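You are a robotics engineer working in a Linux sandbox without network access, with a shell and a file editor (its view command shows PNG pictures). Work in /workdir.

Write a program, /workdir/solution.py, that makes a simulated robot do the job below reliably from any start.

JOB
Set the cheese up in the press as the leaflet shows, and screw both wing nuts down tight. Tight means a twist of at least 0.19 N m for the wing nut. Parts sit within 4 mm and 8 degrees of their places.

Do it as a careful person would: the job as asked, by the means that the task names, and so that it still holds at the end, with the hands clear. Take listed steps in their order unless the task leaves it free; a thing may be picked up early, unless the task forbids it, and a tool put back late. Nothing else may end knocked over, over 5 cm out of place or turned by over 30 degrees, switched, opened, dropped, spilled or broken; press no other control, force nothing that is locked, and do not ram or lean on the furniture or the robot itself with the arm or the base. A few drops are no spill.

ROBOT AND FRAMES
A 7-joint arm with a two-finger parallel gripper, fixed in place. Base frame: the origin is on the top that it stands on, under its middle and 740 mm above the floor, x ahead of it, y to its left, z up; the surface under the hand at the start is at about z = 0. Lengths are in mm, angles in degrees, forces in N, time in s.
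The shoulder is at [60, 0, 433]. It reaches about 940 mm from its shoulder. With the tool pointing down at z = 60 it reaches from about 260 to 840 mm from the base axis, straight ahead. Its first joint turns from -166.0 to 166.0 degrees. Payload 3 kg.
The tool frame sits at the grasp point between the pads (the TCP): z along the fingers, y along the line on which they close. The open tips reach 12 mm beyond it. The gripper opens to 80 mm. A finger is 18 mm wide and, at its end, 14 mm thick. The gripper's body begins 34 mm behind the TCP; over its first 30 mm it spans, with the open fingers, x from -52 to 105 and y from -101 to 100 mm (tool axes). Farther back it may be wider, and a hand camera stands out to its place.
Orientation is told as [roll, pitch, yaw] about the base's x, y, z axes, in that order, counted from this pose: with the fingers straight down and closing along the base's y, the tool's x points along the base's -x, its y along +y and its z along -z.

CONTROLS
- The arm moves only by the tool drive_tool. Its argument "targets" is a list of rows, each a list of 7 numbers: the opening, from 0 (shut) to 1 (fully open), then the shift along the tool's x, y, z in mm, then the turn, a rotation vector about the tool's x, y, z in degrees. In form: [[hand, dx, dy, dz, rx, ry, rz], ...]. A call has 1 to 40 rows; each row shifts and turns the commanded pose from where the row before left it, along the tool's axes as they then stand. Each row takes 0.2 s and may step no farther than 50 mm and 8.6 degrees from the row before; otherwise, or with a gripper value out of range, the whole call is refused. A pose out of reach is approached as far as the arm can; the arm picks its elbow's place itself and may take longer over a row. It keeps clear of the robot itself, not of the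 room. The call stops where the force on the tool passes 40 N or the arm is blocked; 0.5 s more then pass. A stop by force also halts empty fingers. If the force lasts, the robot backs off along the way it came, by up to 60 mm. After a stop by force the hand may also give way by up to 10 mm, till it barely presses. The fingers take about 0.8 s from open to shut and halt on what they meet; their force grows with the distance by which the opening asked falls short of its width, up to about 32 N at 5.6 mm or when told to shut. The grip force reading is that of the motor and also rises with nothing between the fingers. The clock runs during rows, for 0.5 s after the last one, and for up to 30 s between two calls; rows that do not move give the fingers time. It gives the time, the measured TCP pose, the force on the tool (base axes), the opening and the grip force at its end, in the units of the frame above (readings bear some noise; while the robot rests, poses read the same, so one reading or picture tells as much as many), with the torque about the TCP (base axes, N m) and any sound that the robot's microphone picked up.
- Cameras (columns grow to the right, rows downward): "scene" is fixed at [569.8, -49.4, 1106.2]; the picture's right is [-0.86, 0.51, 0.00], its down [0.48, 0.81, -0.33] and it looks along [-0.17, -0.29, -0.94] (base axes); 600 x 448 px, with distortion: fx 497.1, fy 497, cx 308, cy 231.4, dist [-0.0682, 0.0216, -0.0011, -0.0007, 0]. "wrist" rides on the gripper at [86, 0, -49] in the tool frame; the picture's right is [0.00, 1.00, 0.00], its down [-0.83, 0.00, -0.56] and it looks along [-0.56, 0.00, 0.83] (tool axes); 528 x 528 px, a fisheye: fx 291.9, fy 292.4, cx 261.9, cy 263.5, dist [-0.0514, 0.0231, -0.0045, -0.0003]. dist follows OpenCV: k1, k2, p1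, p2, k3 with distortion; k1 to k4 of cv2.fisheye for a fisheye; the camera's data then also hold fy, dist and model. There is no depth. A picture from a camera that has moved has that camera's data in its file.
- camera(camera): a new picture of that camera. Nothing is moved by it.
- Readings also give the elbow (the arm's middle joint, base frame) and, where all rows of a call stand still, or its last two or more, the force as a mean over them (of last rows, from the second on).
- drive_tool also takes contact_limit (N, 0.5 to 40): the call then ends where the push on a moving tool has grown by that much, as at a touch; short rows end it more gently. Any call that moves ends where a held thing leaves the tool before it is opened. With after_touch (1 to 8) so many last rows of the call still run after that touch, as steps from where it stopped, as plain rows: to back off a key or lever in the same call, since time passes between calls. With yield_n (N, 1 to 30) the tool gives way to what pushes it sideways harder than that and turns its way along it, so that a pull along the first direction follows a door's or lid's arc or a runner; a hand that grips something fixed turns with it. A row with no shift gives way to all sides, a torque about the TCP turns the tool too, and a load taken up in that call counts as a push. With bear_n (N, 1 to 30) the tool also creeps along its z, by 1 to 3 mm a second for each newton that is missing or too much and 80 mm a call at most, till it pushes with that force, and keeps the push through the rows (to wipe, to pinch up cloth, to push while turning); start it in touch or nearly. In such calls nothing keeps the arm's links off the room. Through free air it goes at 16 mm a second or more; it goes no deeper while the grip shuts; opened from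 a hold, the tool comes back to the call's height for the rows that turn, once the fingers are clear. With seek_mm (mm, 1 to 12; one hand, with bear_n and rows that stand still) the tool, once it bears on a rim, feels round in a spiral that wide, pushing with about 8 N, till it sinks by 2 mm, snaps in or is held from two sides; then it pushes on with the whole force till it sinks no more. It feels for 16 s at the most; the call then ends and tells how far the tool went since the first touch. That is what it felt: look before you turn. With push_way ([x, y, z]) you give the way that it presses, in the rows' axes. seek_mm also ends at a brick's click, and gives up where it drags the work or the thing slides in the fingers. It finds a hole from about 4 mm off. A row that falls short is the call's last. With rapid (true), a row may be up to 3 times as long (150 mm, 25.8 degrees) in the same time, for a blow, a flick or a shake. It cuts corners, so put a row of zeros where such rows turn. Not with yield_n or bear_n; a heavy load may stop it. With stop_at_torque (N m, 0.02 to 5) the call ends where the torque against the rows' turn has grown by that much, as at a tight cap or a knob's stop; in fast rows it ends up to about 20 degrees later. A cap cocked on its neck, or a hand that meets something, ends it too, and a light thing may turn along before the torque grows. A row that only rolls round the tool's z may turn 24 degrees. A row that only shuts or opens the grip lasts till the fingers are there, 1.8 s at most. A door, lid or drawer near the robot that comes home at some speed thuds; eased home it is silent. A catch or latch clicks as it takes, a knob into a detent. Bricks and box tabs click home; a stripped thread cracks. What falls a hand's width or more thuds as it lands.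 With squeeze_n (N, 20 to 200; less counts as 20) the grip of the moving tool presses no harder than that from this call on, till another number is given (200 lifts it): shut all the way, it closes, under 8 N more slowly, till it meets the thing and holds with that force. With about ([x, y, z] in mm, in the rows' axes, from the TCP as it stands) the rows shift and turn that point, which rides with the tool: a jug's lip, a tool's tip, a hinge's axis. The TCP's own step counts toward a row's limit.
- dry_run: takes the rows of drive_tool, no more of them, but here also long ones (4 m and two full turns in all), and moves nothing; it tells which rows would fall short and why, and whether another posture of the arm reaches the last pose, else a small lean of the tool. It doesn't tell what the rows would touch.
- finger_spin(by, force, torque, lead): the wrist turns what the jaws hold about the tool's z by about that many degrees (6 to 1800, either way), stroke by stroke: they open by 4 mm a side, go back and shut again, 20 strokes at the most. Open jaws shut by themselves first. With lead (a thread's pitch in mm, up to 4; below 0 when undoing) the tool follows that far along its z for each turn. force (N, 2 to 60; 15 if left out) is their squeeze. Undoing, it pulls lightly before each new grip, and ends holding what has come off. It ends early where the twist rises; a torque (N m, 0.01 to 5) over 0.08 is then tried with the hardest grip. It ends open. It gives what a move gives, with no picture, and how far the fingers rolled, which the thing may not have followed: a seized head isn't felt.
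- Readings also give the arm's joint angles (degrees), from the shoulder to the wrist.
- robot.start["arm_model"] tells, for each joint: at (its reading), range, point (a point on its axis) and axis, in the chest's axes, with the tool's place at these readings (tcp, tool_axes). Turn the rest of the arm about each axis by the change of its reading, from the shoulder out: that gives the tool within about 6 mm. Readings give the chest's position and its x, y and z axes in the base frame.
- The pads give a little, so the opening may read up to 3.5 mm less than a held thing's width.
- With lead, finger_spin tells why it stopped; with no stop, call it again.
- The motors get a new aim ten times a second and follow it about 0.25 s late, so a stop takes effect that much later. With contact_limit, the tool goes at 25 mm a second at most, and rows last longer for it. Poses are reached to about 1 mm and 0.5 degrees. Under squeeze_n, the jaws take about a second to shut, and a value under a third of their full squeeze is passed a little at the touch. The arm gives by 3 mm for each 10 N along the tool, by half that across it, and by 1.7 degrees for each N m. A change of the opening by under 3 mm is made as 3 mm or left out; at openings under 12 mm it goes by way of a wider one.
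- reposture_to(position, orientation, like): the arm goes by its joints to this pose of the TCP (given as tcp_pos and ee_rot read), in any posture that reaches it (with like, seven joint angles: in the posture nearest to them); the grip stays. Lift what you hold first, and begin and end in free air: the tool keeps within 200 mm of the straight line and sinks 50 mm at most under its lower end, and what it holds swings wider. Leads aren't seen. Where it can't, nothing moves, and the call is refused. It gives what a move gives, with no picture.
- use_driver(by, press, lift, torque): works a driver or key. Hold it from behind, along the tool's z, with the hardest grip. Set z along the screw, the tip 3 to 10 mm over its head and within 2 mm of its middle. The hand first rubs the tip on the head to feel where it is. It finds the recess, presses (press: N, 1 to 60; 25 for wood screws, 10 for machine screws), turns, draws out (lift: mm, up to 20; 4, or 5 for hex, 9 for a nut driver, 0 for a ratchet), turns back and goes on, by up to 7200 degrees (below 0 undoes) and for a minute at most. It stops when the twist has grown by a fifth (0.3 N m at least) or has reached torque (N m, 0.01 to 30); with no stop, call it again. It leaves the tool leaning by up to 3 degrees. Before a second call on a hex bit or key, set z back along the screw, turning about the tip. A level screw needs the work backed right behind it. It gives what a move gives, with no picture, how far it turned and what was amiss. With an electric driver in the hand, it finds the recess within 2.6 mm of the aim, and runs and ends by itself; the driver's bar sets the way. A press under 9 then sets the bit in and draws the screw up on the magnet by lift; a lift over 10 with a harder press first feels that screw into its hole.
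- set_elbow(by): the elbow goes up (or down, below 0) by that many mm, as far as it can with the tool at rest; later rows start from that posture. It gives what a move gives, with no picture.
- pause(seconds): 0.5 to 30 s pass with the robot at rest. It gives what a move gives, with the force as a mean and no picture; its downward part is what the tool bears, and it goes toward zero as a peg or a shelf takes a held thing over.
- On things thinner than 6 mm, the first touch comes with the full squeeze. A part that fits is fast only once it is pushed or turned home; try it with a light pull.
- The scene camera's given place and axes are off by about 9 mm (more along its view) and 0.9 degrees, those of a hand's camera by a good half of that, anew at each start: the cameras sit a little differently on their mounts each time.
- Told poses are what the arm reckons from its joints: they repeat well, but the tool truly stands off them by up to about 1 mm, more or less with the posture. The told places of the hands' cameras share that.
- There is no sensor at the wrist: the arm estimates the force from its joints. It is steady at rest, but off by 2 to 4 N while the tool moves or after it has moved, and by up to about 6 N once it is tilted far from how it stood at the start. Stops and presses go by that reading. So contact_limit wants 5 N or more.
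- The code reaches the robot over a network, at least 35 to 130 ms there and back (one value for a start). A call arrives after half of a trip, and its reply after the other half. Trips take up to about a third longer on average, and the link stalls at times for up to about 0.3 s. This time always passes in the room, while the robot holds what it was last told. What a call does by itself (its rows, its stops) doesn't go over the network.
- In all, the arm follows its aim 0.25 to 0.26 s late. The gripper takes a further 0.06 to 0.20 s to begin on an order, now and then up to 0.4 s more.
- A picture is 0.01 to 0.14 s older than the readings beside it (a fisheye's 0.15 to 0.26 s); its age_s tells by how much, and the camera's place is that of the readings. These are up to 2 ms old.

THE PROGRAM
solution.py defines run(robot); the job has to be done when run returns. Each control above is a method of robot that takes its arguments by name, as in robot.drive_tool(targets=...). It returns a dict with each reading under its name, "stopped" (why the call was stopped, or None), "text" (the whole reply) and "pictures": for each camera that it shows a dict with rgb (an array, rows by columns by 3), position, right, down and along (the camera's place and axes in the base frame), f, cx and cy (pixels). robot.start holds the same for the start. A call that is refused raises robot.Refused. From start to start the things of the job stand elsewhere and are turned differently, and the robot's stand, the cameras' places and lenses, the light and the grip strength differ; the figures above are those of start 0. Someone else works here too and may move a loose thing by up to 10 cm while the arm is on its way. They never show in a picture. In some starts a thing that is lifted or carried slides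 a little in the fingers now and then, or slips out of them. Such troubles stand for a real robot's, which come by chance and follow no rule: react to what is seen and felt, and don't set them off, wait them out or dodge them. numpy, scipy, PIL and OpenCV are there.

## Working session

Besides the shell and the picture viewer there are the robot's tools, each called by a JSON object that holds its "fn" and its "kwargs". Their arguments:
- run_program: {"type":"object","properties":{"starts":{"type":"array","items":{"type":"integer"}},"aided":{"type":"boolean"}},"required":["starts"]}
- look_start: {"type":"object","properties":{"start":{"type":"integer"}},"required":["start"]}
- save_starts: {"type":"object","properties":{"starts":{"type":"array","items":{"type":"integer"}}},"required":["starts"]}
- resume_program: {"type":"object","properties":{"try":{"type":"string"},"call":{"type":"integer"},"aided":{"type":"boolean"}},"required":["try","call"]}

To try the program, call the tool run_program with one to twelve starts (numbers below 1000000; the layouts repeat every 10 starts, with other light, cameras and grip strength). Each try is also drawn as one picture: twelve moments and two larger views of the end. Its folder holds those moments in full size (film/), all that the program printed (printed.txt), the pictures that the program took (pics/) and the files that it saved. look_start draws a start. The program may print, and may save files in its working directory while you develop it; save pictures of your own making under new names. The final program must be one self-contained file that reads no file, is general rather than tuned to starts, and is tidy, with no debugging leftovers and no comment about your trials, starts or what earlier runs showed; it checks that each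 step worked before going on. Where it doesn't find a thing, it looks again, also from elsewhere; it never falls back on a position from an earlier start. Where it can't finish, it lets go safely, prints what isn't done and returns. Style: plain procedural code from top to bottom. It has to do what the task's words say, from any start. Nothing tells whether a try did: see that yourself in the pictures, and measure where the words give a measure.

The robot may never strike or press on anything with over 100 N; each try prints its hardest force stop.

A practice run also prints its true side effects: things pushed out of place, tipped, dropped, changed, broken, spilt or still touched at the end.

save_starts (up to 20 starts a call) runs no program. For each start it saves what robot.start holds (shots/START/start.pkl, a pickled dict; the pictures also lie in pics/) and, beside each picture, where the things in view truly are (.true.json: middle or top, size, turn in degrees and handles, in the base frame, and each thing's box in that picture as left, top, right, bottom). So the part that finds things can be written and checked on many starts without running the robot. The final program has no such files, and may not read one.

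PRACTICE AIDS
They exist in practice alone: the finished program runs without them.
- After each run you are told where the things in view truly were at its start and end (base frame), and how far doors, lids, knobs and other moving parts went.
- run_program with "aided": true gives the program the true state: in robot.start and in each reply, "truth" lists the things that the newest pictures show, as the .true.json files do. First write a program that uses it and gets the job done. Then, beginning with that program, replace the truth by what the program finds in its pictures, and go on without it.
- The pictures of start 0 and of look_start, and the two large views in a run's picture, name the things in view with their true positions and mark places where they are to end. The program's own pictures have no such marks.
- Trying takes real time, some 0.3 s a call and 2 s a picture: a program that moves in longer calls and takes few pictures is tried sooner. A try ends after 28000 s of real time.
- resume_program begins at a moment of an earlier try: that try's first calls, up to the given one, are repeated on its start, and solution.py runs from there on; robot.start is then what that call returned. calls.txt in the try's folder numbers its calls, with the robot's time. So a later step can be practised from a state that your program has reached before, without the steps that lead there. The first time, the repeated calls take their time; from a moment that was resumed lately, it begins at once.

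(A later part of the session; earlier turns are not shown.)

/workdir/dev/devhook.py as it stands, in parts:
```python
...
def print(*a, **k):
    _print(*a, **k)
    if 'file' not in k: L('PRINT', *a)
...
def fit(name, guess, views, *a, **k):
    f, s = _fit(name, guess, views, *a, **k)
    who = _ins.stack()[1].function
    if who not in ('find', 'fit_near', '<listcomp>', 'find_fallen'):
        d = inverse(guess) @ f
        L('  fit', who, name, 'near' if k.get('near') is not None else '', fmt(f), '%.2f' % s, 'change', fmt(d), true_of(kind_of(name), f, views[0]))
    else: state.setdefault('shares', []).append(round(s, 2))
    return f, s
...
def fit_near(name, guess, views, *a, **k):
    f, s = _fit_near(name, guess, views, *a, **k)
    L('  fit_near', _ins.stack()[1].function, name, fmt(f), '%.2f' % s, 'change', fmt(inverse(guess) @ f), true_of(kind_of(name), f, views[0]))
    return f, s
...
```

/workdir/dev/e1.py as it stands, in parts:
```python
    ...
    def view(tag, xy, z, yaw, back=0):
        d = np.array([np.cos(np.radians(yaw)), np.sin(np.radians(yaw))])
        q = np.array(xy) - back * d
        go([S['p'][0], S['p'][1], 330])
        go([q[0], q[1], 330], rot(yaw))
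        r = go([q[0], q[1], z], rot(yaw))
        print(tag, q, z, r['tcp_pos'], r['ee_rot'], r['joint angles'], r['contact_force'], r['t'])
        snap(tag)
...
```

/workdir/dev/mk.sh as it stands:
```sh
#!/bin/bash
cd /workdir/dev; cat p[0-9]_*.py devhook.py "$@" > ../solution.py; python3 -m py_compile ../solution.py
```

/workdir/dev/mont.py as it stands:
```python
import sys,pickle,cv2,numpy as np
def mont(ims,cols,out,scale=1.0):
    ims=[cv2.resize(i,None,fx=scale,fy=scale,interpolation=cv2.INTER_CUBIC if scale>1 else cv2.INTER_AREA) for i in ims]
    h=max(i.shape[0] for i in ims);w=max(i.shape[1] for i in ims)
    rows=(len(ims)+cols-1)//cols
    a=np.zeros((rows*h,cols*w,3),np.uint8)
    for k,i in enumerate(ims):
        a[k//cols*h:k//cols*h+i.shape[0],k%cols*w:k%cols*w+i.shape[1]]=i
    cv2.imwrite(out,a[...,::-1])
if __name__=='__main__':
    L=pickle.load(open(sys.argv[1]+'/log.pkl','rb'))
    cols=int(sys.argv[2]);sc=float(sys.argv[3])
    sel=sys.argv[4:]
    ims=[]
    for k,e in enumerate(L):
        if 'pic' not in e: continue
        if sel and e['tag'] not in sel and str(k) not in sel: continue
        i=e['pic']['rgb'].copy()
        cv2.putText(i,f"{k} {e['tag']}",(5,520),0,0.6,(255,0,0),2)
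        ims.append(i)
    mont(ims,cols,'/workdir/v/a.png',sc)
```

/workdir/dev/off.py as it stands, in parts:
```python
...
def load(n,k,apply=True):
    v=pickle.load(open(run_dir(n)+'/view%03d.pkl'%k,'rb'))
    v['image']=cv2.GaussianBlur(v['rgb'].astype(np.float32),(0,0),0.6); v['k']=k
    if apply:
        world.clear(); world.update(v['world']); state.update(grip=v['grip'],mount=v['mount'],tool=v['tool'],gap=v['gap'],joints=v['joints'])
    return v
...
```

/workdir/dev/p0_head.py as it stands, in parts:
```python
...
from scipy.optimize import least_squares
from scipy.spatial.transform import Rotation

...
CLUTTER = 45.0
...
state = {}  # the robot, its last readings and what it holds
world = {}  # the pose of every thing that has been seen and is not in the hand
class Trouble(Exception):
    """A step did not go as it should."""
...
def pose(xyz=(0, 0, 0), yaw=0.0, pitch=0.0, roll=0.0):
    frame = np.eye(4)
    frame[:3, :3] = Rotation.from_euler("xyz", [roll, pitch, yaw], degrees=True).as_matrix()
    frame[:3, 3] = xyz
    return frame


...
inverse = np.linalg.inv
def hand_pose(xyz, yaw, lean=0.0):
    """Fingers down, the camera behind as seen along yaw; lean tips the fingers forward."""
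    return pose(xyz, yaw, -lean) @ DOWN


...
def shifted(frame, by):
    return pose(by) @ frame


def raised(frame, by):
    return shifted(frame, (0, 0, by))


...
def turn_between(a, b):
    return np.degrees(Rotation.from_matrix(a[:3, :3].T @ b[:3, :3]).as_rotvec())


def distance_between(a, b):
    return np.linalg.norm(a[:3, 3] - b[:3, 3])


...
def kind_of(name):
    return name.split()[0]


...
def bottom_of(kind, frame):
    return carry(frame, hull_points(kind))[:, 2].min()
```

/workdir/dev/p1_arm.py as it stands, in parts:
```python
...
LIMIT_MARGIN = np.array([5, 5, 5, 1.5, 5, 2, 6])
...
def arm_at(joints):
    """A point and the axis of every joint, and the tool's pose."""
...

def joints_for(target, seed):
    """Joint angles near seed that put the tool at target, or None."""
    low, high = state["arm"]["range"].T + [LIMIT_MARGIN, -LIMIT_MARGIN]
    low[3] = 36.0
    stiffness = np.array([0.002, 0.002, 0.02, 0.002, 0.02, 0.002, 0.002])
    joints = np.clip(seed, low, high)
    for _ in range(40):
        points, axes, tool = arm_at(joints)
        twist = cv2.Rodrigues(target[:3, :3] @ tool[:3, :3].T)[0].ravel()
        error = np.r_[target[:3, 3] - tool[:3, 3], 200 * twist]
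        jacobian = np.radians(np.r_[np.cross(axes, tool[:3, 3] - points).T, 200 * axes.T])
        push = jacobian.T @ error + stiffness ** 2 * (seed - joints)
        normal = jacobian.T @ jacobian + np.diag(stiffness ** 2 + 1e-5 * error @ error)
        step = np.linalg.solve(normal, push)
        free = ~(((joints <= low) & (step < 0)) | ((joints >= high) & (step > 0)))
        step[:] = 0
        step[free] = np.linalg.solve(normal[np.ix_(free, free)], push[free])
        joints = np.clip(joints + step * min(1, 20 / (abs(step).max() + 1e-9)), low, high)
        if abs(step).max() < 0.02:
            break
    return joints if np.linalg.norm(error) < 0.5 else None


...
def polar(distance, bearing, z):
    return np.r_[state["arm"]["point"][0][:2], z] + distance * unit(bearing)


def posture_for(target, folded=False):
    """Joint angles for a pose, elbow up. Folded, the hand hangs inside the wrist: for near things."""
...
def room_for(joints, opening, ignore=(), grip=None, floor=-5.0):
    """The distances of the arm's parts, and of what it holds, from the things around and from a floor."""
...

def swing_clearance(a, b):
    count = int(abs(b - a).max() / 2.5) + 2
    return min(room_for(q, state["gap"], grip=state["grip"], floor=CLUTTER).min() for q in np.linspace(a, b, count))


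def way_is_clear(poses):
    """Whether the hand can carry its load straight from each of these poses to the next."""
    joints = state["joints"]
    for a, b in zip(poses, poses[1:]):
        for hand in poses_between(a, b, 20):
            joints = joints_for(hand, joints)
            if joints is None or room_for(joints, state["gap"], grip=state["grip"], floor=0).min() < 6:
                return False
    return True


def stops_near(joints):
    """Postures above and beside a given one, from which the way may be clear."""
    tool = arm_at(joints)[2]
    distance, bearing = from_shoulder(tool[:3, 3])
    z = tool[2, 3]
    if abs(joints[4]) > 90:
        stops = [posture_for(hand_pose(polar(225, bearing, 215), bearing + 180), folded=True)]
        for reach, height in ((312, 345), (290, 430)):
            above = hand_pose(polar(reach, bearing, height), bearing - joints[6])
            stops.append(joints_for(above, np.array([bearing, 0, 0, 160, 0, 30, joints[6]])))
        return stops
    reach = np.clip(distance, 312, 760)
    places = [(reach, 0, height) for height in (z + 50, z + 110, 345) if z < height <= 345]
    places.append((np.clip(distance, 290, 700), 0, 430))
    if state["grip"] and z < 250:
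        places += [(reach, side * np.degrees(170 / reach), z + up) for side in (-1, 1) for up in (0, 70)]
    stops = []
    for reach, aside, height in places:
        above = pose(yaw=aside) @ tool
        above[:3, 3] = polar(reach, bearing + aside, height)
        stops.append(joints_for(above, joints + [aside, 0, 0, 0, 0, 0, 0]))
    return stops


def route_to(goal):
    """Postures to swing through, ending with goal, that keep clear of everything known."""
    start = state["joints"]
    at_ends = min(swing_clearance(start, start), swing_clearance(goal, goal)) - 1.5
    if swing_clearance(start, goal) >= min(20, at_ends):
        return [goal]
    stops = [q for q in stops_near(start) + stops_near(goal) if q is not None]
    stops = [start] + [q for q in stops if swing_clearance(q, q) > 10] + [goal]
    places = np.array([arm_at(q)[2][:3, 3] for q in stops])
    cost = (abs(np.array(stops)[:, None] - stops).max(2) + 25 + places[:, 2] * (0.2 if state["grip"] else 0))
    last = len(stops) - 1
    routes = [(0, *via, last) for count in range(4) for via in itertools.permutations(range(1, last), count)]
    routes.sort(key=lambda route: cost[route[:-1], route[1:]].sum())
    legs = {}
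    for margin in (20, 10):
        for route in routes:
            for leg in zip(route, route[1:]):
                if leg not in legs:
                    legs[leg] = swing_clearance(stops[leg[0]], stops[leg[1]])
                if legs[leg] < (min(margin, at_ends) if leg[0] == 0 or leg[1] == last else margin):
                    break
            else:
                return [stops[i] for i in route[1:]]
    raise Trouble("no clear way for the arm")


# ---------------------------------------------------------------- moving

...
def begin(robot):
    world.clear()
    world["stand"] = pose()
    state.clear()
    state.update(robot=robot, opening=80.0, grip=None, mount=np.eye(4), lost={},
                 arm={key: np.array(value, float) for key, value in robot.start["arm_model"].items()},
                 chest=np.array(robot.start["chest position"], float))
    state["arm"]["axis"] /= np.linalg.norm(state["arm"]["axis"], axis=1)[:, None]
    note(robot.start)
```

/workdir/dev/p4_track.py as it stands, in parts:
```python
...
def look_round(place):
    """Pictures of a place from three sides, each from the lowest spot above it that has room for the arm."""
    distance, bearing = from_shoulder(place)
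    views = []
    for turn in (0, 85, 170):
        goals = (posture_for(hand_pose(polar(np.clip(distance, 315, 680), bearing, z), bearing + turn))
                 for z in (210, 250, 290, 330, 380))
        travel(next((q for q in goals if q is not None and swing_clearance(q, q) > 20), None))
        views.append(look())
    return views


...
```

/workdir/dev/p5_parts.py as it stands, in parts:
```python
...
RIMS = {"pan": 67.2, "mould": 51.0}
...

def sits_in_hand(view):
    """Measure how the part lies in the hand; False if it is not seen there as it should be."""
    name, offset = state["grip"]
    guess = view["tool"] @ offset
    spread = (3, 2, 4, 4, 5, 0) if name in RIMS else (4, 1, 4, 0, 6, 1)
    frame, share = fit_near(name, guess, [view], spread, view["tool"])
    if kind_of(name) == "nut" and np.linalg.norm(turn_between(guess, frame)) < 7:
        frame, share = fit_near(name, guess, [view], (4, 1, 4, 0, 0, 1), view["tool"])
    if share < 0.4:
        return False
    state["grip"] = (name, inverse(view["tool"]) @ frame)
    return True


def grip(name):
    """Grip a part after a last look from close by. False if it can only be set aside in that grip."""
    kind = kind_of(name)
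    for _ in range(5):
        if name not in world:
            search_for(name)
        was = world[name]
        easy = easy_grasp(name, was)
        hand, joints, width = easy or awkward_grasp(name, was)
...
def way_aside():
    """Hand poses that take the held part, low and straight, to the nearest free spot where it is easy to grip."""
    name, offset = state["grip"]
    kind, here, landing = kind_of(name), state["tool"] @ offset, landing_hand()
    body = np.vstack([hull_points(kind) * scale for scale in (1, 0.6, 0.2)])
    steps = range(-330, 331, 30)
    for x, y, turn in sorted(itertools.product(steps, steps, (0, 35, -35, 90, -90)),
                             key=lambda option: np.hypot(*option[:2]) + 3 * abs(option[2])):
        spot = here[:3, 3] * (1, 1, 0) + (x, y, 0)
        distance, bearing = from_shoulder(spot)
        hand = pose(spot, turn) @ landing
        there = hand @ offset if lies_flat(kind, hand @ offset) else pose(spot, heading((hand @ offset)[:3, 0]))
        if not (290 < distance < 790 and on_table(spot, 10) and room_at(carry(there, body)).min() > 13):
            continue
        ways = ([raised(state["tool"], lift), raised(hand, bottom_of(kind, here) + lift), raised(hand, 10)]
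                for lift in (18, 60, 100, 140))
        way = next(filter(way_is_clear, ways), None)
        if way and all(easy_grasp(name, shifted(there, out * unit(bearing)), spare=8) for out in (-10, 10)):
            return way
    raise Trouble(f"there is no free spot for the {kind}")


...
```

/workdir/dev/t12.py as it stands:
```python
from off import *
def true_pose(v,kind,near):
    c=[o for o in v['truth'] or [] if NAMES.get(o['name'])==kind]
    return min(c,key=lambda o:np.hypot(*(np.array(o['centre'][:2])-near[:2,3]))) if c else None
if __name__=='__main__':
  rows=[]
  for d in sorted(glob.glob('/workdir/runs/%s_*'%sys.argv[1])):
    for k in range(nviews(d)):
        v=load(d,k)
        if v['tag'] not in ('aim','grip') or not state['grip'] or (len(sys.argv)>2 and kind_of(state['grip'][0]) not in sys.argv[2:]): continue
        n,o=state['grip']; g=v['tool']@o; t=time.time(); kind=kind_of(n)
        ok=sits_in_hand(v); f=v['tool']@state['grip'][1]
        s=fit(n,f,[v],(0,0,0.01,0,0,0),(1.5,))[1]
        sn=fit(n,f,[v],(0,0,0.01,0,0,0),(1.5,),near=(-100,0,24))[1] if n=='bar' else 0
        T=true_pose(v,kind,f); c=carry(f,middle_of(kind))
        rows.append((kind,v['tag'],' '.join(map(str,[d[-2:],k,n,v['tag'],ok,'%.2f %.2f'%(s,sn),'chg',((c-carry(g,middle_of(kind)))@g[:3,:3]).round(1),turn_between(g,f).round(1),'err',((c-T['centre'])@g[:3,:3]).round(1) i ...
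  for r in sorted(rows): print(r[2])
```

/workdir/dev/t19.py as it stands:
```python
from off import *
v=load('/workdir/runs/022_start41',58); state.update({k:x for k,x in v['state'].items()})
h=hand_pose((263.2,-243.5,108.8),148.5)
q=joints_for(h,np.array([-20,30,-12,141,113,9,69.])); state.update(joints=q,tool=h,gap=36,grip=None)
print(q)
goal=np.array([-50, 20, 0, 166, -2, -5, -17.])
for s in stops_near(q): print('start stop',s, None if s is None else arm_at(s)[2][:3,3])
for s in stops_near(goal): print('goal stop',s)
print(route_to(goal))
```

```bash
cd /workdir/dev; python3 - <<'E'
s=open('p1_arm.py').read()
s=s.replace('''    low, high = state["arm"]["range"].T + [LIMIT_MARGIN, -LIMIT_MARGIN]
    low[3] = 36.0
''','''    low, high = state["arm"]["range"].T + [LIMIT_MARGIN, -LIMIT_MARGIN]
    low[1:4], high[2] = (-55, -65, 36), 65  # the elbow stays up, bent and near the arm's plane
''')
s=s.replace('''    if abs(joints[4]) > 90:
        stops = [posture_for(hand_pose(polar(225, bearing, 215), bearing + 180), folded=True)]
        for reach, height in ((312, 345), (290, 430)):
            above = hand_pose(polar(reach, bearing, height), bearing - joints[6])
            stops.append(joints_for(above, np.array([bearing, 0, 0, 160, 0, 30, joints[6]])))
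        return stops
''','''    if abs(joints[4]) > 60:
        stops = [posture_for(hand_pose(polar(225, bearing, 215), bearing + 180), folded=True)]
        for reach, height in ((max(distance, 312), 200), (312, 345), (290, 430)):
            above = hand_pose(polar(reach, bearing, height), bearing - joints[6])
            stops.append(joints_for(above, np.array([bearing, 0, 0, 160, 0, 30, joints[6]])))
        return stops
''')
open('p1_arm.py','w').write(s)
s=open('p5_parts.py').read()
old=s[s.index('def sits_in_hand'):s.index('def grip(name)')]
new='''def sits_in_hand(view):
    """Measure how the part lies in the hand; False if it is not seen there as it should be."""
    name, offset = state["grip"]
    frame = guess = view["tool"] @ offset
    spread = (3, 2, 4, 4, 5, 0) if name in RIMS else (4, 1, 4, 0, 6, 1)
    for _ in range(3):
        last = frame
        frame, share = fit_near(name, last, [view], spread, view["tool"])
        if distance_between(last, frame) < 2.5 and angle_between(last, frame) < 3:
            break
    if kind_of(name) == "nut" and angle_between(guess, frame) < 7:
        slid = shifted(guess, (frame - guess)[:3, 3])
        frame, share = fit_near(name, slid, [view], (2, 1, 2, 0, 0, 1), view["tool"])
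    if share < 0.4:
        return False
    state["grip"] = (name, inverse(view["tool"]) @ frame)
    return True


'''
s=s.replace(old,new)
s=s.replace('''        ways = ([raised(state["tool"], lift), raised(hand, bottom_of(kind, here) + lift), raised(hand, 10)]
                for lift in (18, 60, 100, 140))
''','''        ways = ([up, raised(hand, bottom_of(kind, up @ offset)), raised(hand, 10)] for up in lifts)
''').replace('''    steps = range(-330, 331, 30)
''','''    lifts = [raised(state["tool"], lift) for lift in (18, 60, 100, 140)] + [state["tool"] @ pose((0, 0, -70))]
    lifts = [up for up in lifts if way_is_clear([up, up])]
    steps = range(-330, 331, 30)
''')
open('p5_parts.py','w').write(s)
s=open('p0_head.py').read()
s=s.replace('''def distance_between(a, b):''','''def angle_between(a, b):
    return np.linalg.norm(turn_between(a, b))


def distance_between(a, b):''')
open('p0_head.py','w').write(s)
import re,glob
for f in glob.glob('p[1-9]_*.py'):
    s=open(f).read()
    s2=re.sub(r'np\.linalg\.norm\(turn_between\(([^()]*)\)\)',r'angle_between(\1)',s)
    if s2!=s: open(f,'w').write(s2)
E
grep -n "angle_between" p*.py; python3 t19.py; python3 t17.py
```

```text
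p0_head.py:121:def angle_between(a, b):
p1_arm.py:209:        if distance_between(state["tool"], target) < 0.3 and angle_between(state["tool"], target) < 0.2:
p2_see.py:258:    return max(fits, key=lambda found: found[1] - 0.005 * (angle_between(guess, found[0])
p4_track.py:139:    if distance_between(world[name], was) > 7 or angle_between(world[name], was) > 10:
p5_parts.py:98:        if distance_between(last, frame) < 2.5 and angle_between(last, frame) < 3:
p5_parts.py:100:    if kind_of(name) == "nut" and angle_between(guess, frame) < 7:
[ -7.94  23.65 -24.38 156.83  81.62   9.63  99.52]
start stop None None
start stop [-50.13  -6.04   0.   170.84  -0.    15.19  99.54] [ 263.2 -243.5  200. ]
start stop [-50.13 -36.82   0.   166.79  -0.    50.02  99.54] [ 259.9  -239.55  345.  ]
start stop [-50.13 -49.23   0.   160.86  -0.    68.35  99.54] [ 245.81 -222.66  430.  ]
goal stop [-51.59   6.32   1.99 169.42  -0.43   5.27 -18.18]
goal stop [-48.43 -10.    -1.04 171.31   0.01  19.69 -18.45]
goal stop [-48.45 -36.15  -1.06 166.1   -0.57  51.04 -17.93]
goal stop [-48.3  -43.34  -1.03 157.36  -0.57  66.97 -17.81]
layout 10
    follower r 834 ('awk23', 0, 1) lift 18 d 67 turn 0 resid 0 r 769 (0, 0, 1) 1.7s
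    spring 2 r 199 ('awk0', 1, 1) lift 18 d 170 turn 0 resid 0 r 368 (0, 0, 'NOROUTE') 2.1s
    nut 2 r 221 ('awk0', 1, 1) lift 18 d 175 turn 0 resid 0 r 374 (0, 0, 2) 0.8s
layout 11
    follower r 840 ('awk23', 0, 1) lift 18 d 85 turn 0 resid 0 r 755 (0, 0, 1) 1.9s
    spring 2 r 213 ('awk0', 1, 1) lift 18 d 162 turn 0 resid 0 r 372 (0, 0, 1) 1.9s
    nut 2 r 214 ('awk0', 1, 1) lift 18 d 192 turn 0 resid 0 r 388 (0, 0, 2) 1.1s
layout 12
    follower r 855 ('awk35', 0, 1) lift 18 d 90 turn 0 resid 0 r 767 (0, 0, 1) 2.0s
    bar r 231 ('awk0', 1, 1) lift 18 d 67 turn 0 resid 0 r 295 (0, 0, 1) 0.3s
    spring 2 r 197 ('awk0', 1, 2) lift 18 d 124 turn 0 resid 0 r 313 (0, 0, 'NOROUTE') 1.9s
    nut 2 r 197 ('awk0', 1, 1) lift 18 d 180 turn 0 resid 0 r 364 (0, 0, 2) 0.7s
layout 13
    follower r 814 ('awk15', 0, 1) lift 18 d 42 turn 0 resid 0 r 773 (0, 0, 1) 1.8s
    bar r 217 ('awk0', 1, 1) lift 18 d 108 turn 0 resid 0 r 325 (0, 0, 1) 0.3s
    spring 2 r 220 ('awk0', 1, 1) lift 18 d 150 turn 0 resid 0 r 362 (0, 0, 2) 2.3s
layout 14
    follower r 848 ('awk31', 0, 1) lift 18 d 85 turn 0 resid 0 r 764 (0, 0, 1) 2.2s
    spring 2 r 207 ('awk0', 1, 2) lift 140 d 95 turn 0 resid 0 r 294 (0, 0, 'NOROUTE') 2.0s
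    nut 2 r 196 ('awk0', 1, 1) lift 18 d 192 turn 0 resid 0 r 377 (0, 0, 2) 1.6s
layout 15
    follower r 816 ('awk15', 0, 1) lift 18 d 60 turn 0 resid 0 r 756 (0, 0, 1) 1.8s
    bar r 243 ('awk0', 1, 2) lift 18 d 60 turn 0 resid 0 r 291 (0, 0, 1) 0.5s
    spring 2 r 224 ('awk0', 1, 2) lift 140 d 85 turn 0 resid 0 r 296 (0, 0, 'NOROUTE') 2.0s
    nut 2 r 203 ('awk0', 1, 1) lift 18 d 180 turn 0 resid 0 r 381 (0, 0, 1) 0.7s
layout 16
    follower r 791 ('awk15', 0, 1) lift 18 d 30 turn 0 resid 0 r 761 (0, 0, 1) 1.1s
    bar r 234 ('awk0', 1, 1) lift 18 d 67 turn 0 resid 0 r 300 (0, 0, 1) 0.2s
    spring 2 r 236 ('awk0', 1, 2) lift 18 d 108 turn 0 resid 0 r 317 (0, 0, 'NOROUTE') 1.5s
    nut 2 r 251 ('awk0', 1, 1) lift 18 d 175 turn 0 resid 0 r 308 (0, 0, 'NOROUTE') 0.8s
layout 17
    follower r 851 ('awk31', 0, 1) lift 18 d 90 turn 0 resid 0 r 763 (0, 0, 1) 1.8s
layout 18
    follower r 859 ('awk35', 0, 1) lift 18 d 90 turn 0 resid 0 r 773 (0, 0, 1) 1.6s
    bar r 210 ('awk0', 1, 1) lift 18 d 90 turn 0 resid 0 r 293 (0, 0, 1) 0.3s
    spring 2 r 227 ('awk0', 1, 2) lift 18 d 150 turn 0 resid 0 r 364 (0, 0, 'NOROUTE') 2.0s
    nut 2 r 238 ('awk0', 1, 1) lift 18 d 182 turn 0 resid 0 r 399 (0, 0, 2) 0.8s
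layout 19
    follower r 849 ('awk31', 0, 1) lift 18 d 95 turn 0 resid 0 r 758 (0, 0, 1) 2.3s
    bar r 236 ('awk0', 1, 1) lift 18 d 67 turn 0 resid 0 r 300 (0, 0, 1) 0.2s
    spring 2 r 202 ('awk0', 1, 'NOROUTE') lift 18 d 162 turn 0 resid 0 r 298 (0, 0, 1) 2.2s
    nut 2 r 199 ('awk0', 1, 1) lift 18 d 180 turn 0 resid 0 r 373 (0, 0, 'NOROUTE') 1.0sTraceback (most recent call last):
  File "/workdir/dev/t19.py", line 9, in <module>
    print(route_to(goal))
          ~~~~~~~~^^^^^^
  File "/workdir/dev/p1_arm.py", line 162, in route_to
    raise Trouble("no clear way for the arm")
off.Trouble: no clear way for the arm
```

```bash
cd /workdir/dev; python3 t12.py 022 | cut -c1-150
```

```text
40 23 bar aim True 0.72 0.69 chg [ 0.   0.5 -0.3] [-0.  -0.   0.1] err [-0.5  1.2  0.6] tilt 0.3 0
41 35 bar aim True 0.86 0.68 chg [  0.7  -1.  -11.1] [ 0.  -0.2 -0.2] err [ 0.4 -0.5  2. ] tilt 0.3 0
41 38 bar aim True 0.82 0.64 chg [-0.3 -0.3  0.4] [-0.  -0.2 -0.1] err [ 0.7 -0.7  1.2] tilt 0.2 0
42 24 bar aim True 0.81 0.72 chg [-0.5 -0.5  0.8] [-0.  -0.2  0.1] err [-0.5 -0.2  1.4] tilt 0.4 0
40 22 bar grip True 0.70 0.55 chg [-0.7 -0.   1.8] [ 0.  -0.1  0.3] err [-0.5  2.   1.9] tilt 0.0 0
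41 29 bar grip True 0.86 0.71 chg [-0.5  0.3  1.1] [ 0.   0.  -0.2] err [-0.5  0.6  1.1] tilt 0.0 0
41 34 bar grip True 0.85 0.63 chg [-0.2  0.3  1.2] [ 0.   0.1 -0.2] err [-0.4  0.7  1.3] tilt 0.0 0
41 37 bar grip True 0.85 0.60 chg [-0.2  0.1  1.4] [-0.  -0.3  0. ] err [ 1.4 -0.1  1.4] tilt 0.2 0
42 23 bar grip True 0.75 0.64 chg [-0.1  0.5  1. ] [ 0.  -0.1  0. ] err [0.8 0.4 1.1] tilt 0.2 0
40 19 follower aim True 0.71 0.00 chg [-0.1  0.5  0.3] [-0.  -0.2  0. ] err [ 0.4 -0.1  0.3] tilt 0.5 1
41 26 follower aim True 0.70 0.00 chg [-0.1  0.   0.5] [-0.  -0.4  0. ] err [0.  0.4 0.7] tilt 0.1 1
42 19 follower aim True 0.81 0.00 chg [-0.1 -0.3  0.1] [ 0.  -0.2  0. ] err [-0.2  0.8  0.8] tilt 0.2 1
40 18 follower grip True 0.81 0.00 chg [-0.1 -0.1  0. ] [ 0.  -0.8  0. ] err [0.4 0.1 0. ] tilt 0.8 0
41 20 follower grip True 0.77 0.00 chg [-0.4  0.3  1. ] [-0.  -1.1 -0. ] err [-0.4 -0.5  1. ] tilt 1.1 0
41 25 follower grip True 0.72 0.00 chg [-0.3  0.8  0.7] [-0.  -0.4  0. ] err [-0.2  0.3  0.7] tilt 0.4 0
42 18 follower grip True 0.76 0.00 chg [0.6 0.6 0.4] [-0.  -0.6  0. ] err [0.8 0.6 0.4] tilt 0.6 0
40 14 mould aim True 0.75 0.00 chg [-0.5 -0.9  0.5] [-0.6  0.1  0. ] err [-1.8 -0.2  1.2] tilt 0.8 1
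41 16 mould aim True 0.76 0.00 chg [ 0.2 -0.5  0. ] [-0.2 -0.6 -0. ] err [-0.9 -0.5  1.4] tilt 0.6 0
42 14 mould aim True 0.88 0.00 chg [-0.7  1.3  0.1] [ 0.4  0.3 -0. ] err [-0.6  1.3  1.2] tilt 0.2 0
40 13 mould grip True 0.64 0.00 chg [-0.5 -0.2  0.8] [ 0.3 -0.6 -0. ] err [-0.7  0.5  0.3] tilt 0.7 0
41 15 mould grip True 0.71 0.00 chg [ 1.1 -0.3  0.3] [ 0.1 -0.3 -0. ] err [-0.7  0.2 -0.2] tilt 0.3 0
42 13 mould grip True 0.65 0.00 chg [-0.5  0.6  0.7] [-0.4 -0.5  0. ] err [0.3 0.1 0.1] tilt 0.6 0
40 37 nut 1 aim True 0.73 0.00 chg [-1.2 -0.3 -0. ] [ 0.  -0.  -0.3] err [-0.4  0.3 -0.1] tilt 0.1 0
40 40 nut 2 aim True 0.75 0.00 chg [-0.6  0.3 -0.4] [-0.   0.   0.6] err [-0.4  0.4  0.7] tilt 0.4 0
41 60 nut 1 aim True 0.74 0.00 chg [-0.8  0.9 -2.8] [0.  0.  1.4] err [-1.5  0.3  0.9] tilt 0.1 0
41 63 nut 2 aim True 0.64 0.00 chg [-0.7  0.7 -3.2] [-0.  -0.  -0.3] err [-0.8  0.8  0.7] tilt 0.3 0
42 37 nut 1 aim True 0.71 0.00 chg [ 1.3  0.7 -0.1] [ 0.  -0.  -0.5] err [-0.8  0.2  0.9] tilt 0.1 0
42 41 nut 2 aim True 0.78 0.00 chg [ 0.7  0.8 -0.1] [-0.   0.  -0.4] err [0.2 0.3 0.6] tilt 0.2 1
40 36 nut 1 grip True 0.65 0.00 chg [-0.9  0.6  1.2] [-0.   0.   0.2] err [-0.8  0.2  0.2] tilt 0.0 0
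40 39 nut 2 grip True 0.61 0.00 chg [-1.5 -0.5  1.9] [ 0. -0. -0.] err [-1.  -0.3  0.9] tilt 0.0 0
41 59 nut 1 grip True 0.52 0.00 chg [-1.1 -0.7  1.6] [-0.  -0.  -0.7] err [ 0.8 -0.1  0.6] tilt 0.0 0
41 62 nut 2 grip True 0.71 0.00 chg [-1.1 -1.   1.3] [-0.  -0.  -0.2] err [ 0.3 -0.   0.3] tilt 0.0 0
42 36 nut 1 grip True 0.59 0.00 chg [-2.1  0.4  2. ] [ 0.  -0.  -0.1] err [-2.5 -0.2  1. ] tilt 0.0 0
42 40 nut 2 grip True 0.66 0.00 chg [-1.3  0.3  1.4] [ 0.  -0.   0.9] err [-1.4  0.7  0.4] tilt 0.0 0
40 10 pan aim True 0.92 0.00 chg [ 0.9  0.5 -4. ] [-3.3  0.2  0. ] err [0.  0.9 1.3] tilt 3.1 3
41 11 pan aim True 0.90 0.00 chg [ 3.  -0.1 -4.7] [-2.8 -0.9 -0.1] err [0.4 1.3 1.1] tilt 2.9 3
42 10 pan aim True 0.87 0.00 chg [ 0.7  0.4 -3.5] [-2.9 -0.1 -0. ] err [1.1 0.9 0.8] tilt 3.0 3
40 9 pan grip True 0.52 0.00 chg [-1.1 -0.4  0.6] [-0.7 -0.1 -0. ] err [-1.5  0.3  0.6] tilt 0.8 0
41 10 pan grip True 0.52 0.00 chg [-1.9  0.   2.7] [-0.4  1.2  0. ] err [-1.4  1.3  2.7] tilt 1.2 0
42 9 pan grip True 0.68 0.00 chg [1.1 0.  1. ] [-0.5  0.3  0. ] err [1.1 0.7 1. ] tilt 0.5 0
40 28 spring 1 aim True 0.82 0.00 chg [-0.2 -0.2 -0.5] [ 0.   0.8 -0. ] err [-0.5  1.4  0.6] tilt 0.8 0
40 32 spring 2 aim True 0.75 0.00 chg [-0.3 -0.6  0.1] [ 0.  -0.7 -0. ] err [-0.4  0.9  1.1] tilt 0.5 0
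41 47 spring 1 aim True 0.72 0.00 chg [ 0.1 -0.6 -0.1] [-0.   0.1 -0. ] err [ 0.4 -0.8  1.8] tilt 0.2 180
41 51 spring 2 aim True 0.74 0.00 chg [ 0.5  0.  -0.1] [-0.  -0.4  0. ] err [ 0.4 -0.1  1.9] tilt 0.6 0
42 28 spring 1 aim True 0.71 0.00 chg [ 0.1 -0.1 -0.6] [0.  0.4 0. ] err [-0.5  0.1  1. ] tilt 0.3 0
42 33 spring 2 aim True 0.66 0.00 chg [-0.3 -0.3 -0.3] [0.  0.2 0. ] err [-0.3 -0.5  0.9] tilt 0.4 0
40 27 spring 1 grip True 0.81 0.00 chg [-0.5  1.   1.7] [ 0.  -0.3  0. ] err [-0.1  0.3  1.7] tilt 0.3 0
40 31 spring 2 grip True 0.77 0.00 chg [-0.7  1.1  1.6] [-0.   0.5  0. ] err [0.3 0.  1.6] tilt 0.5 0
41 46 spring 1 grip True 0.74 0.00 chg [-0.8 -0.6  1.4] [ 0.  -0.3  0. ] err [ 1.3 -0.4  1.4] tilt 0.3 180
41 50 spring 2 grip True 0.74 0.00 chg [-0.7 -0.7  1.3] [-0.  -0.1  0. ] err [-0.3 -0.   1.3] tilt 0.1 0
42 27 spring 1 grip True 0.72 0.00 chg [-0.6 -0.2  1.3] [-0. -0.  0.] err [-1.2 -0.1  1.3] tilt 0.0 0
42 32 spring 2 grip True 0.73 0.00 chg [-0.6  0.2  1.2] [-0.  -0.3  0. ] err [-0.  -0.2  1.2] tilt 0.3 0
```

```bash
cd /workdir/dev; cat >> t19.py <<'E'
E
python3 - <<'E'
import sys; sys.path.insert(0,'/workdir/dev')
from off import *
v=load('/workdir/runs/022_start41',58); state.update({k:x for k,x in v['state'].items()})
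h=hand_pose((263.2,-243.5,108.8),148.5)
q=joints_for(h,np.array([-20,30,-12,141,113,9,69.])); state.update(joints=q,tool=h,gap=36,grip=None)
goal=np.array([-50, 20, 0, 166, -2, -5, -17.])
print('ends',swing_clearance(q,q),swing_clearance(goal,goal))
for s in stops_near(q)+stops_near(goal)+[goal]:
    if s is None: continue
    r=np.array([room_for(x,36,floor=CLUTTER) for x in np.linspace(q,s,40)])
    i,j=np.unravel_index(r.argmin(),r.shape)
    print(s,'self %.0f'%swing_clearance(s,s),'leg %.0f'%r.min(),i,j,arm_at(np.linspace(q,s,40)[i])[2][:3,3])
print({n:f[:3,3] for n,f in world.items()})
E
```

```text
ends 16.71102443069246 17.36334628611852
[-50.13  -6.04   0.   170.84  -0.    15.19  99.54] self 29 leg -12 18 16 [ 277.78 -238.5   145.37]
[-50.13 -36.82   0.   166.79  -0.    50.02  99.54] self 138 leg -11 6 9 [ 303.77 -230.9   136.74]
[-50.13 -49.23   0.   160.86  -0.    68.35  99.54] self 71 leg -14 5 9 [ 314.86 -230.21  139.23]
[-51.59   6.32   1.99 169.42  -0.43   5.27 -18.18] self 34 leg -28 9 9 [ 259.42 -244.08  114.14]
[-48.43 -10.    -1.04 171.31   0.01  19.69 -18.45] self 59 leg -22 7 9 [ 274.1  -237.71  122.46]
[-48.45 -36.15  -1.06 166.1   -0.57  51.04 -17.93] self 142 leg -18 4 9 [ 292.1  -234.49  125.68]
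[-48.3  -43.34  -1.03 157.36  -0.57  66.97 -17.81] self 99 leg -19 4 9 [ 305.72 -234.18  130.04]
[-50.  20.   0. 166.  -2.  -5. -17.] self 17 leg -30 11 9 [ 246.25 -254.43  104.51]
{'stand': array([0., 0., 0.]), 'press': array([ 353.29, -415.88,    0.  ]), 'board': array([ 285.7 , -116.49,    0.  ]), 'leaflet': array([ 334.96, -716.45,    0.  ]), 'cheese 1': array([-154.79, -358.91,    0.  ]), 'cheese 2': array([-221.49, -246.74,    0.  ]), 'nut 2': array([ 341.89, -109.05,   10.  ]), 'pan': array([ 354.93, -416.94,   32.  ]), 'mould': array([ 354.83, -417.96,   36.  ]), 'follower': array([ 353.45, -416.63,   88.  ]), 'bar': array([ 353.67, -415.29,  148.  ]), 'spring 1': array([ 427.72, -484.99,  172.  ]), 'spring 2': array([ 280.37, -347.36,  172.  ]), 'nut 1': array([ 263.11, -243.89,    0.  ])}
```

```bash
cd /workdir/dev; python3 - <<'E'
s=open('p1_arm.py').read()
s=s.replace('''    low, high = state["arm"]["range"].T + [LIMIT_MARGIN, -LIMIT_MARGIN]
    low[1:4], high[2] = (-55, -65, 36), 65  # the elbow stays up, bent and near the arm's plane
''','''    low, high = joint_limits()
''').replace('''def joints_for(target, seed):''','''def joint_limits():
    """Limits a little inside the true ones, which also keep the elbow up, bent and near the arm's plane."""
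    low, high = state["arm"]["range"].T + [LIMIT_MARGIN, -LIMIT_MARGIN]
    low[1:4], high[2] = (-55, -65, 36), 65
    return low, high


def joints_for(target, seed):''')
old=s[s.index('def swing_clearance'):s.index('def way_is_clear')]
s=s.replace(old,'''def clearance(joints):
    return room_for(joints, state["gap"], grip=state["grip"], floor=CLUTTER).min()


def swing_is_clear(a, b, margin):
    return all(clearance(joints) >= margin for joints in np.linspace(a, b, int(abs(b - a).max() / 2.5) + 2))


''')
old=s[s.index('def route_to'):s.index('# ---------------------------------------------------------------- moving')]
s=s.replace(old,'''def shortest_route(stops, margin):
    """The cheapest chain of clear swings from the first of these postures to the second, or None."""
    at_ends = min(margin, clearance(stops[0]) - 1.5, clearance(stops[1]) - 1.5)
    stops = np.array(stops[:2] + [joints for joints in stops[2:] if clearance(joints) > margin])
    heights = np.array([arm_at(joints)[2][2, 3] for joints in stops])
    cost = abs(stops[:, None] - stops).max(2) + 25 + heights * (0.2 if state["grip"] else 0)
    is_clear = functools.cache(lambda a, b: swing_is_clear(stops[a], stops[b], at_ends if min(a, b) < 2 else margin))
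    while True:
        before = shortest_path(cost, indices=0, return_predecessors=True)[1]
        if before[1] < 0:
            return None
        route = [1]
        while route[0]:
            route.insert(0, before[route[0]])
        blocked_leg = next((leg for leg in zip(route, route[1:]) if not is_clear(*leg)), None)
        if not blocked_leg:
            return list(stops[route[1:]])
        cost[blocked_leg] = np.inf


def route_to(goal):
    """Postures to swing through, ending with goal, that keep clear of everything known."""
    ends = [state["joints"], goal]
    stops = [joints for end in ends for joints in stops_near(end) if joints is not None]
    scatter = np.random.default_rng(0).normal(0, (15, 15, 20, 8, 35, 20, 35), (60, 1, 7))
    others = list(np.clip(ends + scatter, *joint_limits()).reshape(-1, 7))
    for via, margin in ((stops, 20), (stops, 10), (stops + others[:40], 10), (stops + others, 6)):
        route = shortest_route(ends + via, margin)
        if route:
            return route
    raise Trouble("no clear way for the arm")


''')
open('p1_arm.py','w').write(s)
s=open('p0_head.py').read()
s=s.replace("from scipy.spatial.transform","from scipy.sparse.csgraph import shortest_path\nfrom scipy.spatial.transform")
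open('p0_head.py','w').write(s)
s=open('p4_track.py').read()
s=s.replace("swing_clearance(q, q) > 20","clearance(q) > 20")
open('p4_track.py','w').write(s)
E
grep -n swing_clearance p*.py; time python3 t19.py | tail -1; python3 t17.py
```

```text
[array([-44.67,  10.19,  -2.59, 172.27,  50.27, -30.18,  35.99]), array([-30.16,  19.79,  20.84, 172.5 ,  38.26, -31.  ,  26.  ]), array([-50.,  20.,   0., 166.,  -2.,  -5., -17.])]
layout 10
    follower r 834 ('awk23', 0, 1) lift 18 d 67 turn 0 resid 0 r 769 (0, 0, 1) 1.6s
    spring 2 r 199 ('awk0', 1, 1) lift 18 d 170 turn 0 resid 0 r 368 (0, 0, 2) 1.6s
    nut 2 r 221 ('awk0', 1, 1) lift 18 d 175 turn 0 resid 0 r 374 (0, 0, 2) 0.4s
layout 11
    follower r 840 ('awk23', 0, 1) lift 18 d 85 turn 0 resid 0 r 755 (0, 0, 1) 1.6s
    spring 2 r 213 ('awk0', 1, 1) lift 18 d 162 turn 0 resid 0 r 372 (0, 0, 1) 1.7s
    nut 2 r 214 ('awk0', 1, 1) lift 18 d 192 turn 0 resid 0 r 388 (0, 0, 2) 0.7s
layout 12
    follower r 855 ('awk35', 0, 1) lift 18 d 90 turn 0 resid 0 r 767 (0, 0, 1) 1.5s
    bar r 231 ('awk0', 1, 1) lift 18 d 67 turn 0 resid 0 r 295 (0, 0, 1) 0.3s
    spring 2 r 197 ('awk0', 1, 2) lift 18 d 124 turn 0 resid 0 r 313 (0, 0, 2) 1.2s
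    nut 2 r 197 ('awk0', 1, 1) lift 18 d 180 turn 0 resid 0 r 364 (0, 0, 2) 0.4s
layout 13
    follower r 814 ('awk15', 0, 1) lift 18 d 42 turn 0 resid 0 r 773 (0, 0, 1) 1.4s
    bar r 217 ('awk0', 1, 1) lift 18 d 108 turn 0 resid 0 r 325 (0, 0, 1) 0.3s
    spring 2 r 220 ('awk0', 1, 1) lift 18 d 150 turn 0 resid 0 r 362 (0, 0, 2) 1.3s
layout 14
    follower r 848 ('awk31', 0, 1) lift 18 d 85 turn 0 resid 0 r 764 (0, 0, 1) 1.8s
    spring 2 r 207 ('awk0', 1, 2) lift 140 d 95 turn 0 resid 0 r 294 (0, 0, 2) 1.3s
    nut 2 r 196 ('awk0', 1, 1) lift 18 d 192 turn 0 resid 0 r 377 (0, 0, 2) 0.9s
layout 15
    follower r 816 ('awk15', 0, 1) lift 18 d 60 turn 0 resid 0 r 756 (0, 0, 1) 1.6s
    bar r 243 ('awk0', 1, 2) lift 18 d 60 turn 0 resid 0 r 291 (0, 0, 1) 0.3s
    spring 2 r 224 ('awk0', 1, 2) lift 140 d 85 turn 0 resid 0 r 296 (0, 0, 3) 1.7s
    nut 2 r 203 ('awk0', 1, 1) lift 18 d 180 turn 0 resid 0 r 381 (0, 0, 1) 0.7s
layout 16
    follower r 791 ('awk15', 0, 1) lift 18 d 30 turn 0 resid 0 r 761 (0, 0, 1) 1.0s
    bar r 234 ('awk0', 1, 1) lift 18 d 67 turn 0 resid 0 r 300 (0, 0, 1) 0.2s
    spring 2 r 236 ('awk0', 1, 2) lift 18 d 108 turn 0 resid 0 r 317 (0, 0, 2) 1.1s
    nut 2 r 251 ('awk0', 1, 1) lift 18 d 175 turn 0 resid 0 r 308 (0, 0, 2) 0.5s
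layout 17
    follower r 851 ('awk31', 0, 1) lift 18 d 90 turn 0 resid 0 r 763 (0, 0, 1) 1.7s
layout 18
    follower r 859 ('awk35', 0, 1) lift 18 d 90 turn 0 resid 0 r 773 (0, 0, 1) 1.4s
    bar r 210 ('awk0', 1, 1) lift 18 d 90 turn 0 resid 0 r 293 (0, 0, 1) 0.3s
    spring 2 r 227 ('awk0', 1, 2) lift 18 d 150 turn 0 resid 0 r 364 (0, 0, 2) 1.4s
    nut 2 r 238 ('awk0', 1, 1) lift 18 d 182 turn 0 resid 0 r 399 (0, 0, 2) 0.5s
layout 19
    follower r 849 ('awk31', 0, 1) lift 18 d 95 turn 0 resid 0 r 758 (0, 0, 1) 1.9s
    bar r 236 ('awk0', 1, 1) lift 18 d 67 turn 0 resid 0 r 300 (0, 0, 1) 0.2s
    spring 2 r 202 ('awk0', 1, 2) lift 18 d 162 turn 0 resid 0 r 298 (0, 0, 1) 2.0s
    nut 2 r 199 ('awk0', 1, 1) lift 18 d 180 turn 0 resid 0 r 373 (0, 0, 2) 0.5s
real	0m0.723s
user	0m0.865s
sys	0m0.051s
```

```bash
cd /workdir/dev; python3 - <<'E'
s=open('p1_arm.py').read()
s=s.replace('np.random.default_rng(0).normal(','state["dice"].normal(').replace('mount=np.eye(4), lost={},','mount=np.eye(4), lost={}, dice=np.random.default_rng(0),')
open('p1_arm.py','w').write(s)
E
cat > t21.py <<'E'
from off import *
for d,k in (('022_start40',22),('022_start41',29),('022_start41',37),('022_start42',23)):
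    for sh in (0,8,15,30,60,-15,-30,-60):
        v=load('/workdir/runs/'+d,k); n,o=state['grip']
        state['grip']=(n,o@pose((sh,0,0))); g=v['tool']@state['grip'][1]
        ok=sits_in_hand(v); f=v['tool']@state['grip'][1]
        s=fit(n,f,[v],(0,0,0.01,0,0,0),(1.5,))[1]
        sn=[fit(n,f,[v],(0,0,0.01,0,0,0),(1.5,),near=(x,0,24))[1] for x in (-100,100)]
        print(d,k,sh,ok,'%.2f'%s,np.round(sn,2),(inverse(v['tool']@o)@f)[:3,3])
E
python3 t21.py
```

```text
022_start40 22 0 True 0.70 [0.55 0.  ] [-0.66 -0.04  1.79]
022_start40 22 8 True 0.70 [0.56 0.  ] [-0.66 -0.03  1.78]
022_start40 22 15 True 0.61 [0.45 0.  ] [11.44  0.01  1.78]
022_start40 22 30 True 0.59 [0.39 0.  ] [29.41  0.1   1.78]
022_start40 22 60 True 0.54 [0.4 0. ] [53.66  0.23  1.66]
022_start40 22 -15 True 0.62 [0.37 0.  ] [-21.31  -0.15   1.73]
022_start40 22 -30 True 0.62 [0.29 0.  ] [-30.68  -0.2    1.72]
022_start40 22 -60 True 0.72 [0.   0.71] [-59.16  -0.35   1.66]
022_start41 29 0 True 0.86 [0.71 0.91] [-0.49  0.28  1.09]
022_start41 29 8 True 0.86 [0.69 0.91] [-0.49  0.28  1.09]
022_start41 29 15 True 0.87 [0.71 0.91] [-0.49  0.28  1.09]
022_start41 29 30 True 0.86 [0.71 0.91] [-0.49  0.28  1.09]
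022_start41 29 60 True 0.69 [0.46 0.55] [60.    0.08  1.09]
022_start41 29 -15 True 0.87 [0.72 0.91] [-0.49  0.28  1.09]
022_start41 29 -30 True 0.68 [0.56 0.51] [-30.93   0.38   1.08]
022_start41 29 -60 True 0.67 [0.   0.47] [-60.09   0.49   1.09]
022_start41 37 0 True 0.85 [0.6 1. ] [-0.1   0.13  1.44]
022_start41 37 8 True 0.84 [0.6 1. ] [-0.04  0.13  1.43]
022_start41 37 15 True 0.85 [0.62 1.  ] [-0.05  0.13  1.43]
022_start41 37 30 True 0.70 [0.44 0.71] [29.81  0.13  1.51]
022_start41 37 60 True 0.67 [0.41 0.56] [60.19  0.12  1.64]
022_start41 37 -15 True 0.83 [0.56 1.  ] [-0.25  0.13  1.44]
022_start41 37 -30 True 0.66 [0.53 0.52] [-30.9    0.13   1.25]
022_start41 37 -60 True 0.66 [0.   0.48] [-65.97   0.12   1.13]
022_start42 23 0 True 0.75 [0.64 0.  ] [-0.06  0.5   1.01]
022_start42 23 8 True 0.75 [0.63 0.  ] [-0.06  0.5   1.02]
022_start42 23 15 True 0.77 [0.66 0.  ] [-0.03  0.5   1.03]
022_start42 23 30 True 0.61 [0.46 0.  ] [30.06  0.51  1.11]
022_start42 23 60 True 0.52 [0.44 0.  ] [60.04  0.51  1.1 ]
022_start42 23 -15 True 0.77 [0.66 0.  ] [-0.03  0.5   1.04]
022_start42 23 -30 True 0.63 [0.31 0.  ] [-30.08   0.48   0.96]
022_start42 23 -60 True 0.83 [0. 1.] [-60.02   0.47   0.91]
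```

```bash
cd /workdir/dev; ./mk.sh empty.py
```

```text
(no output)
```

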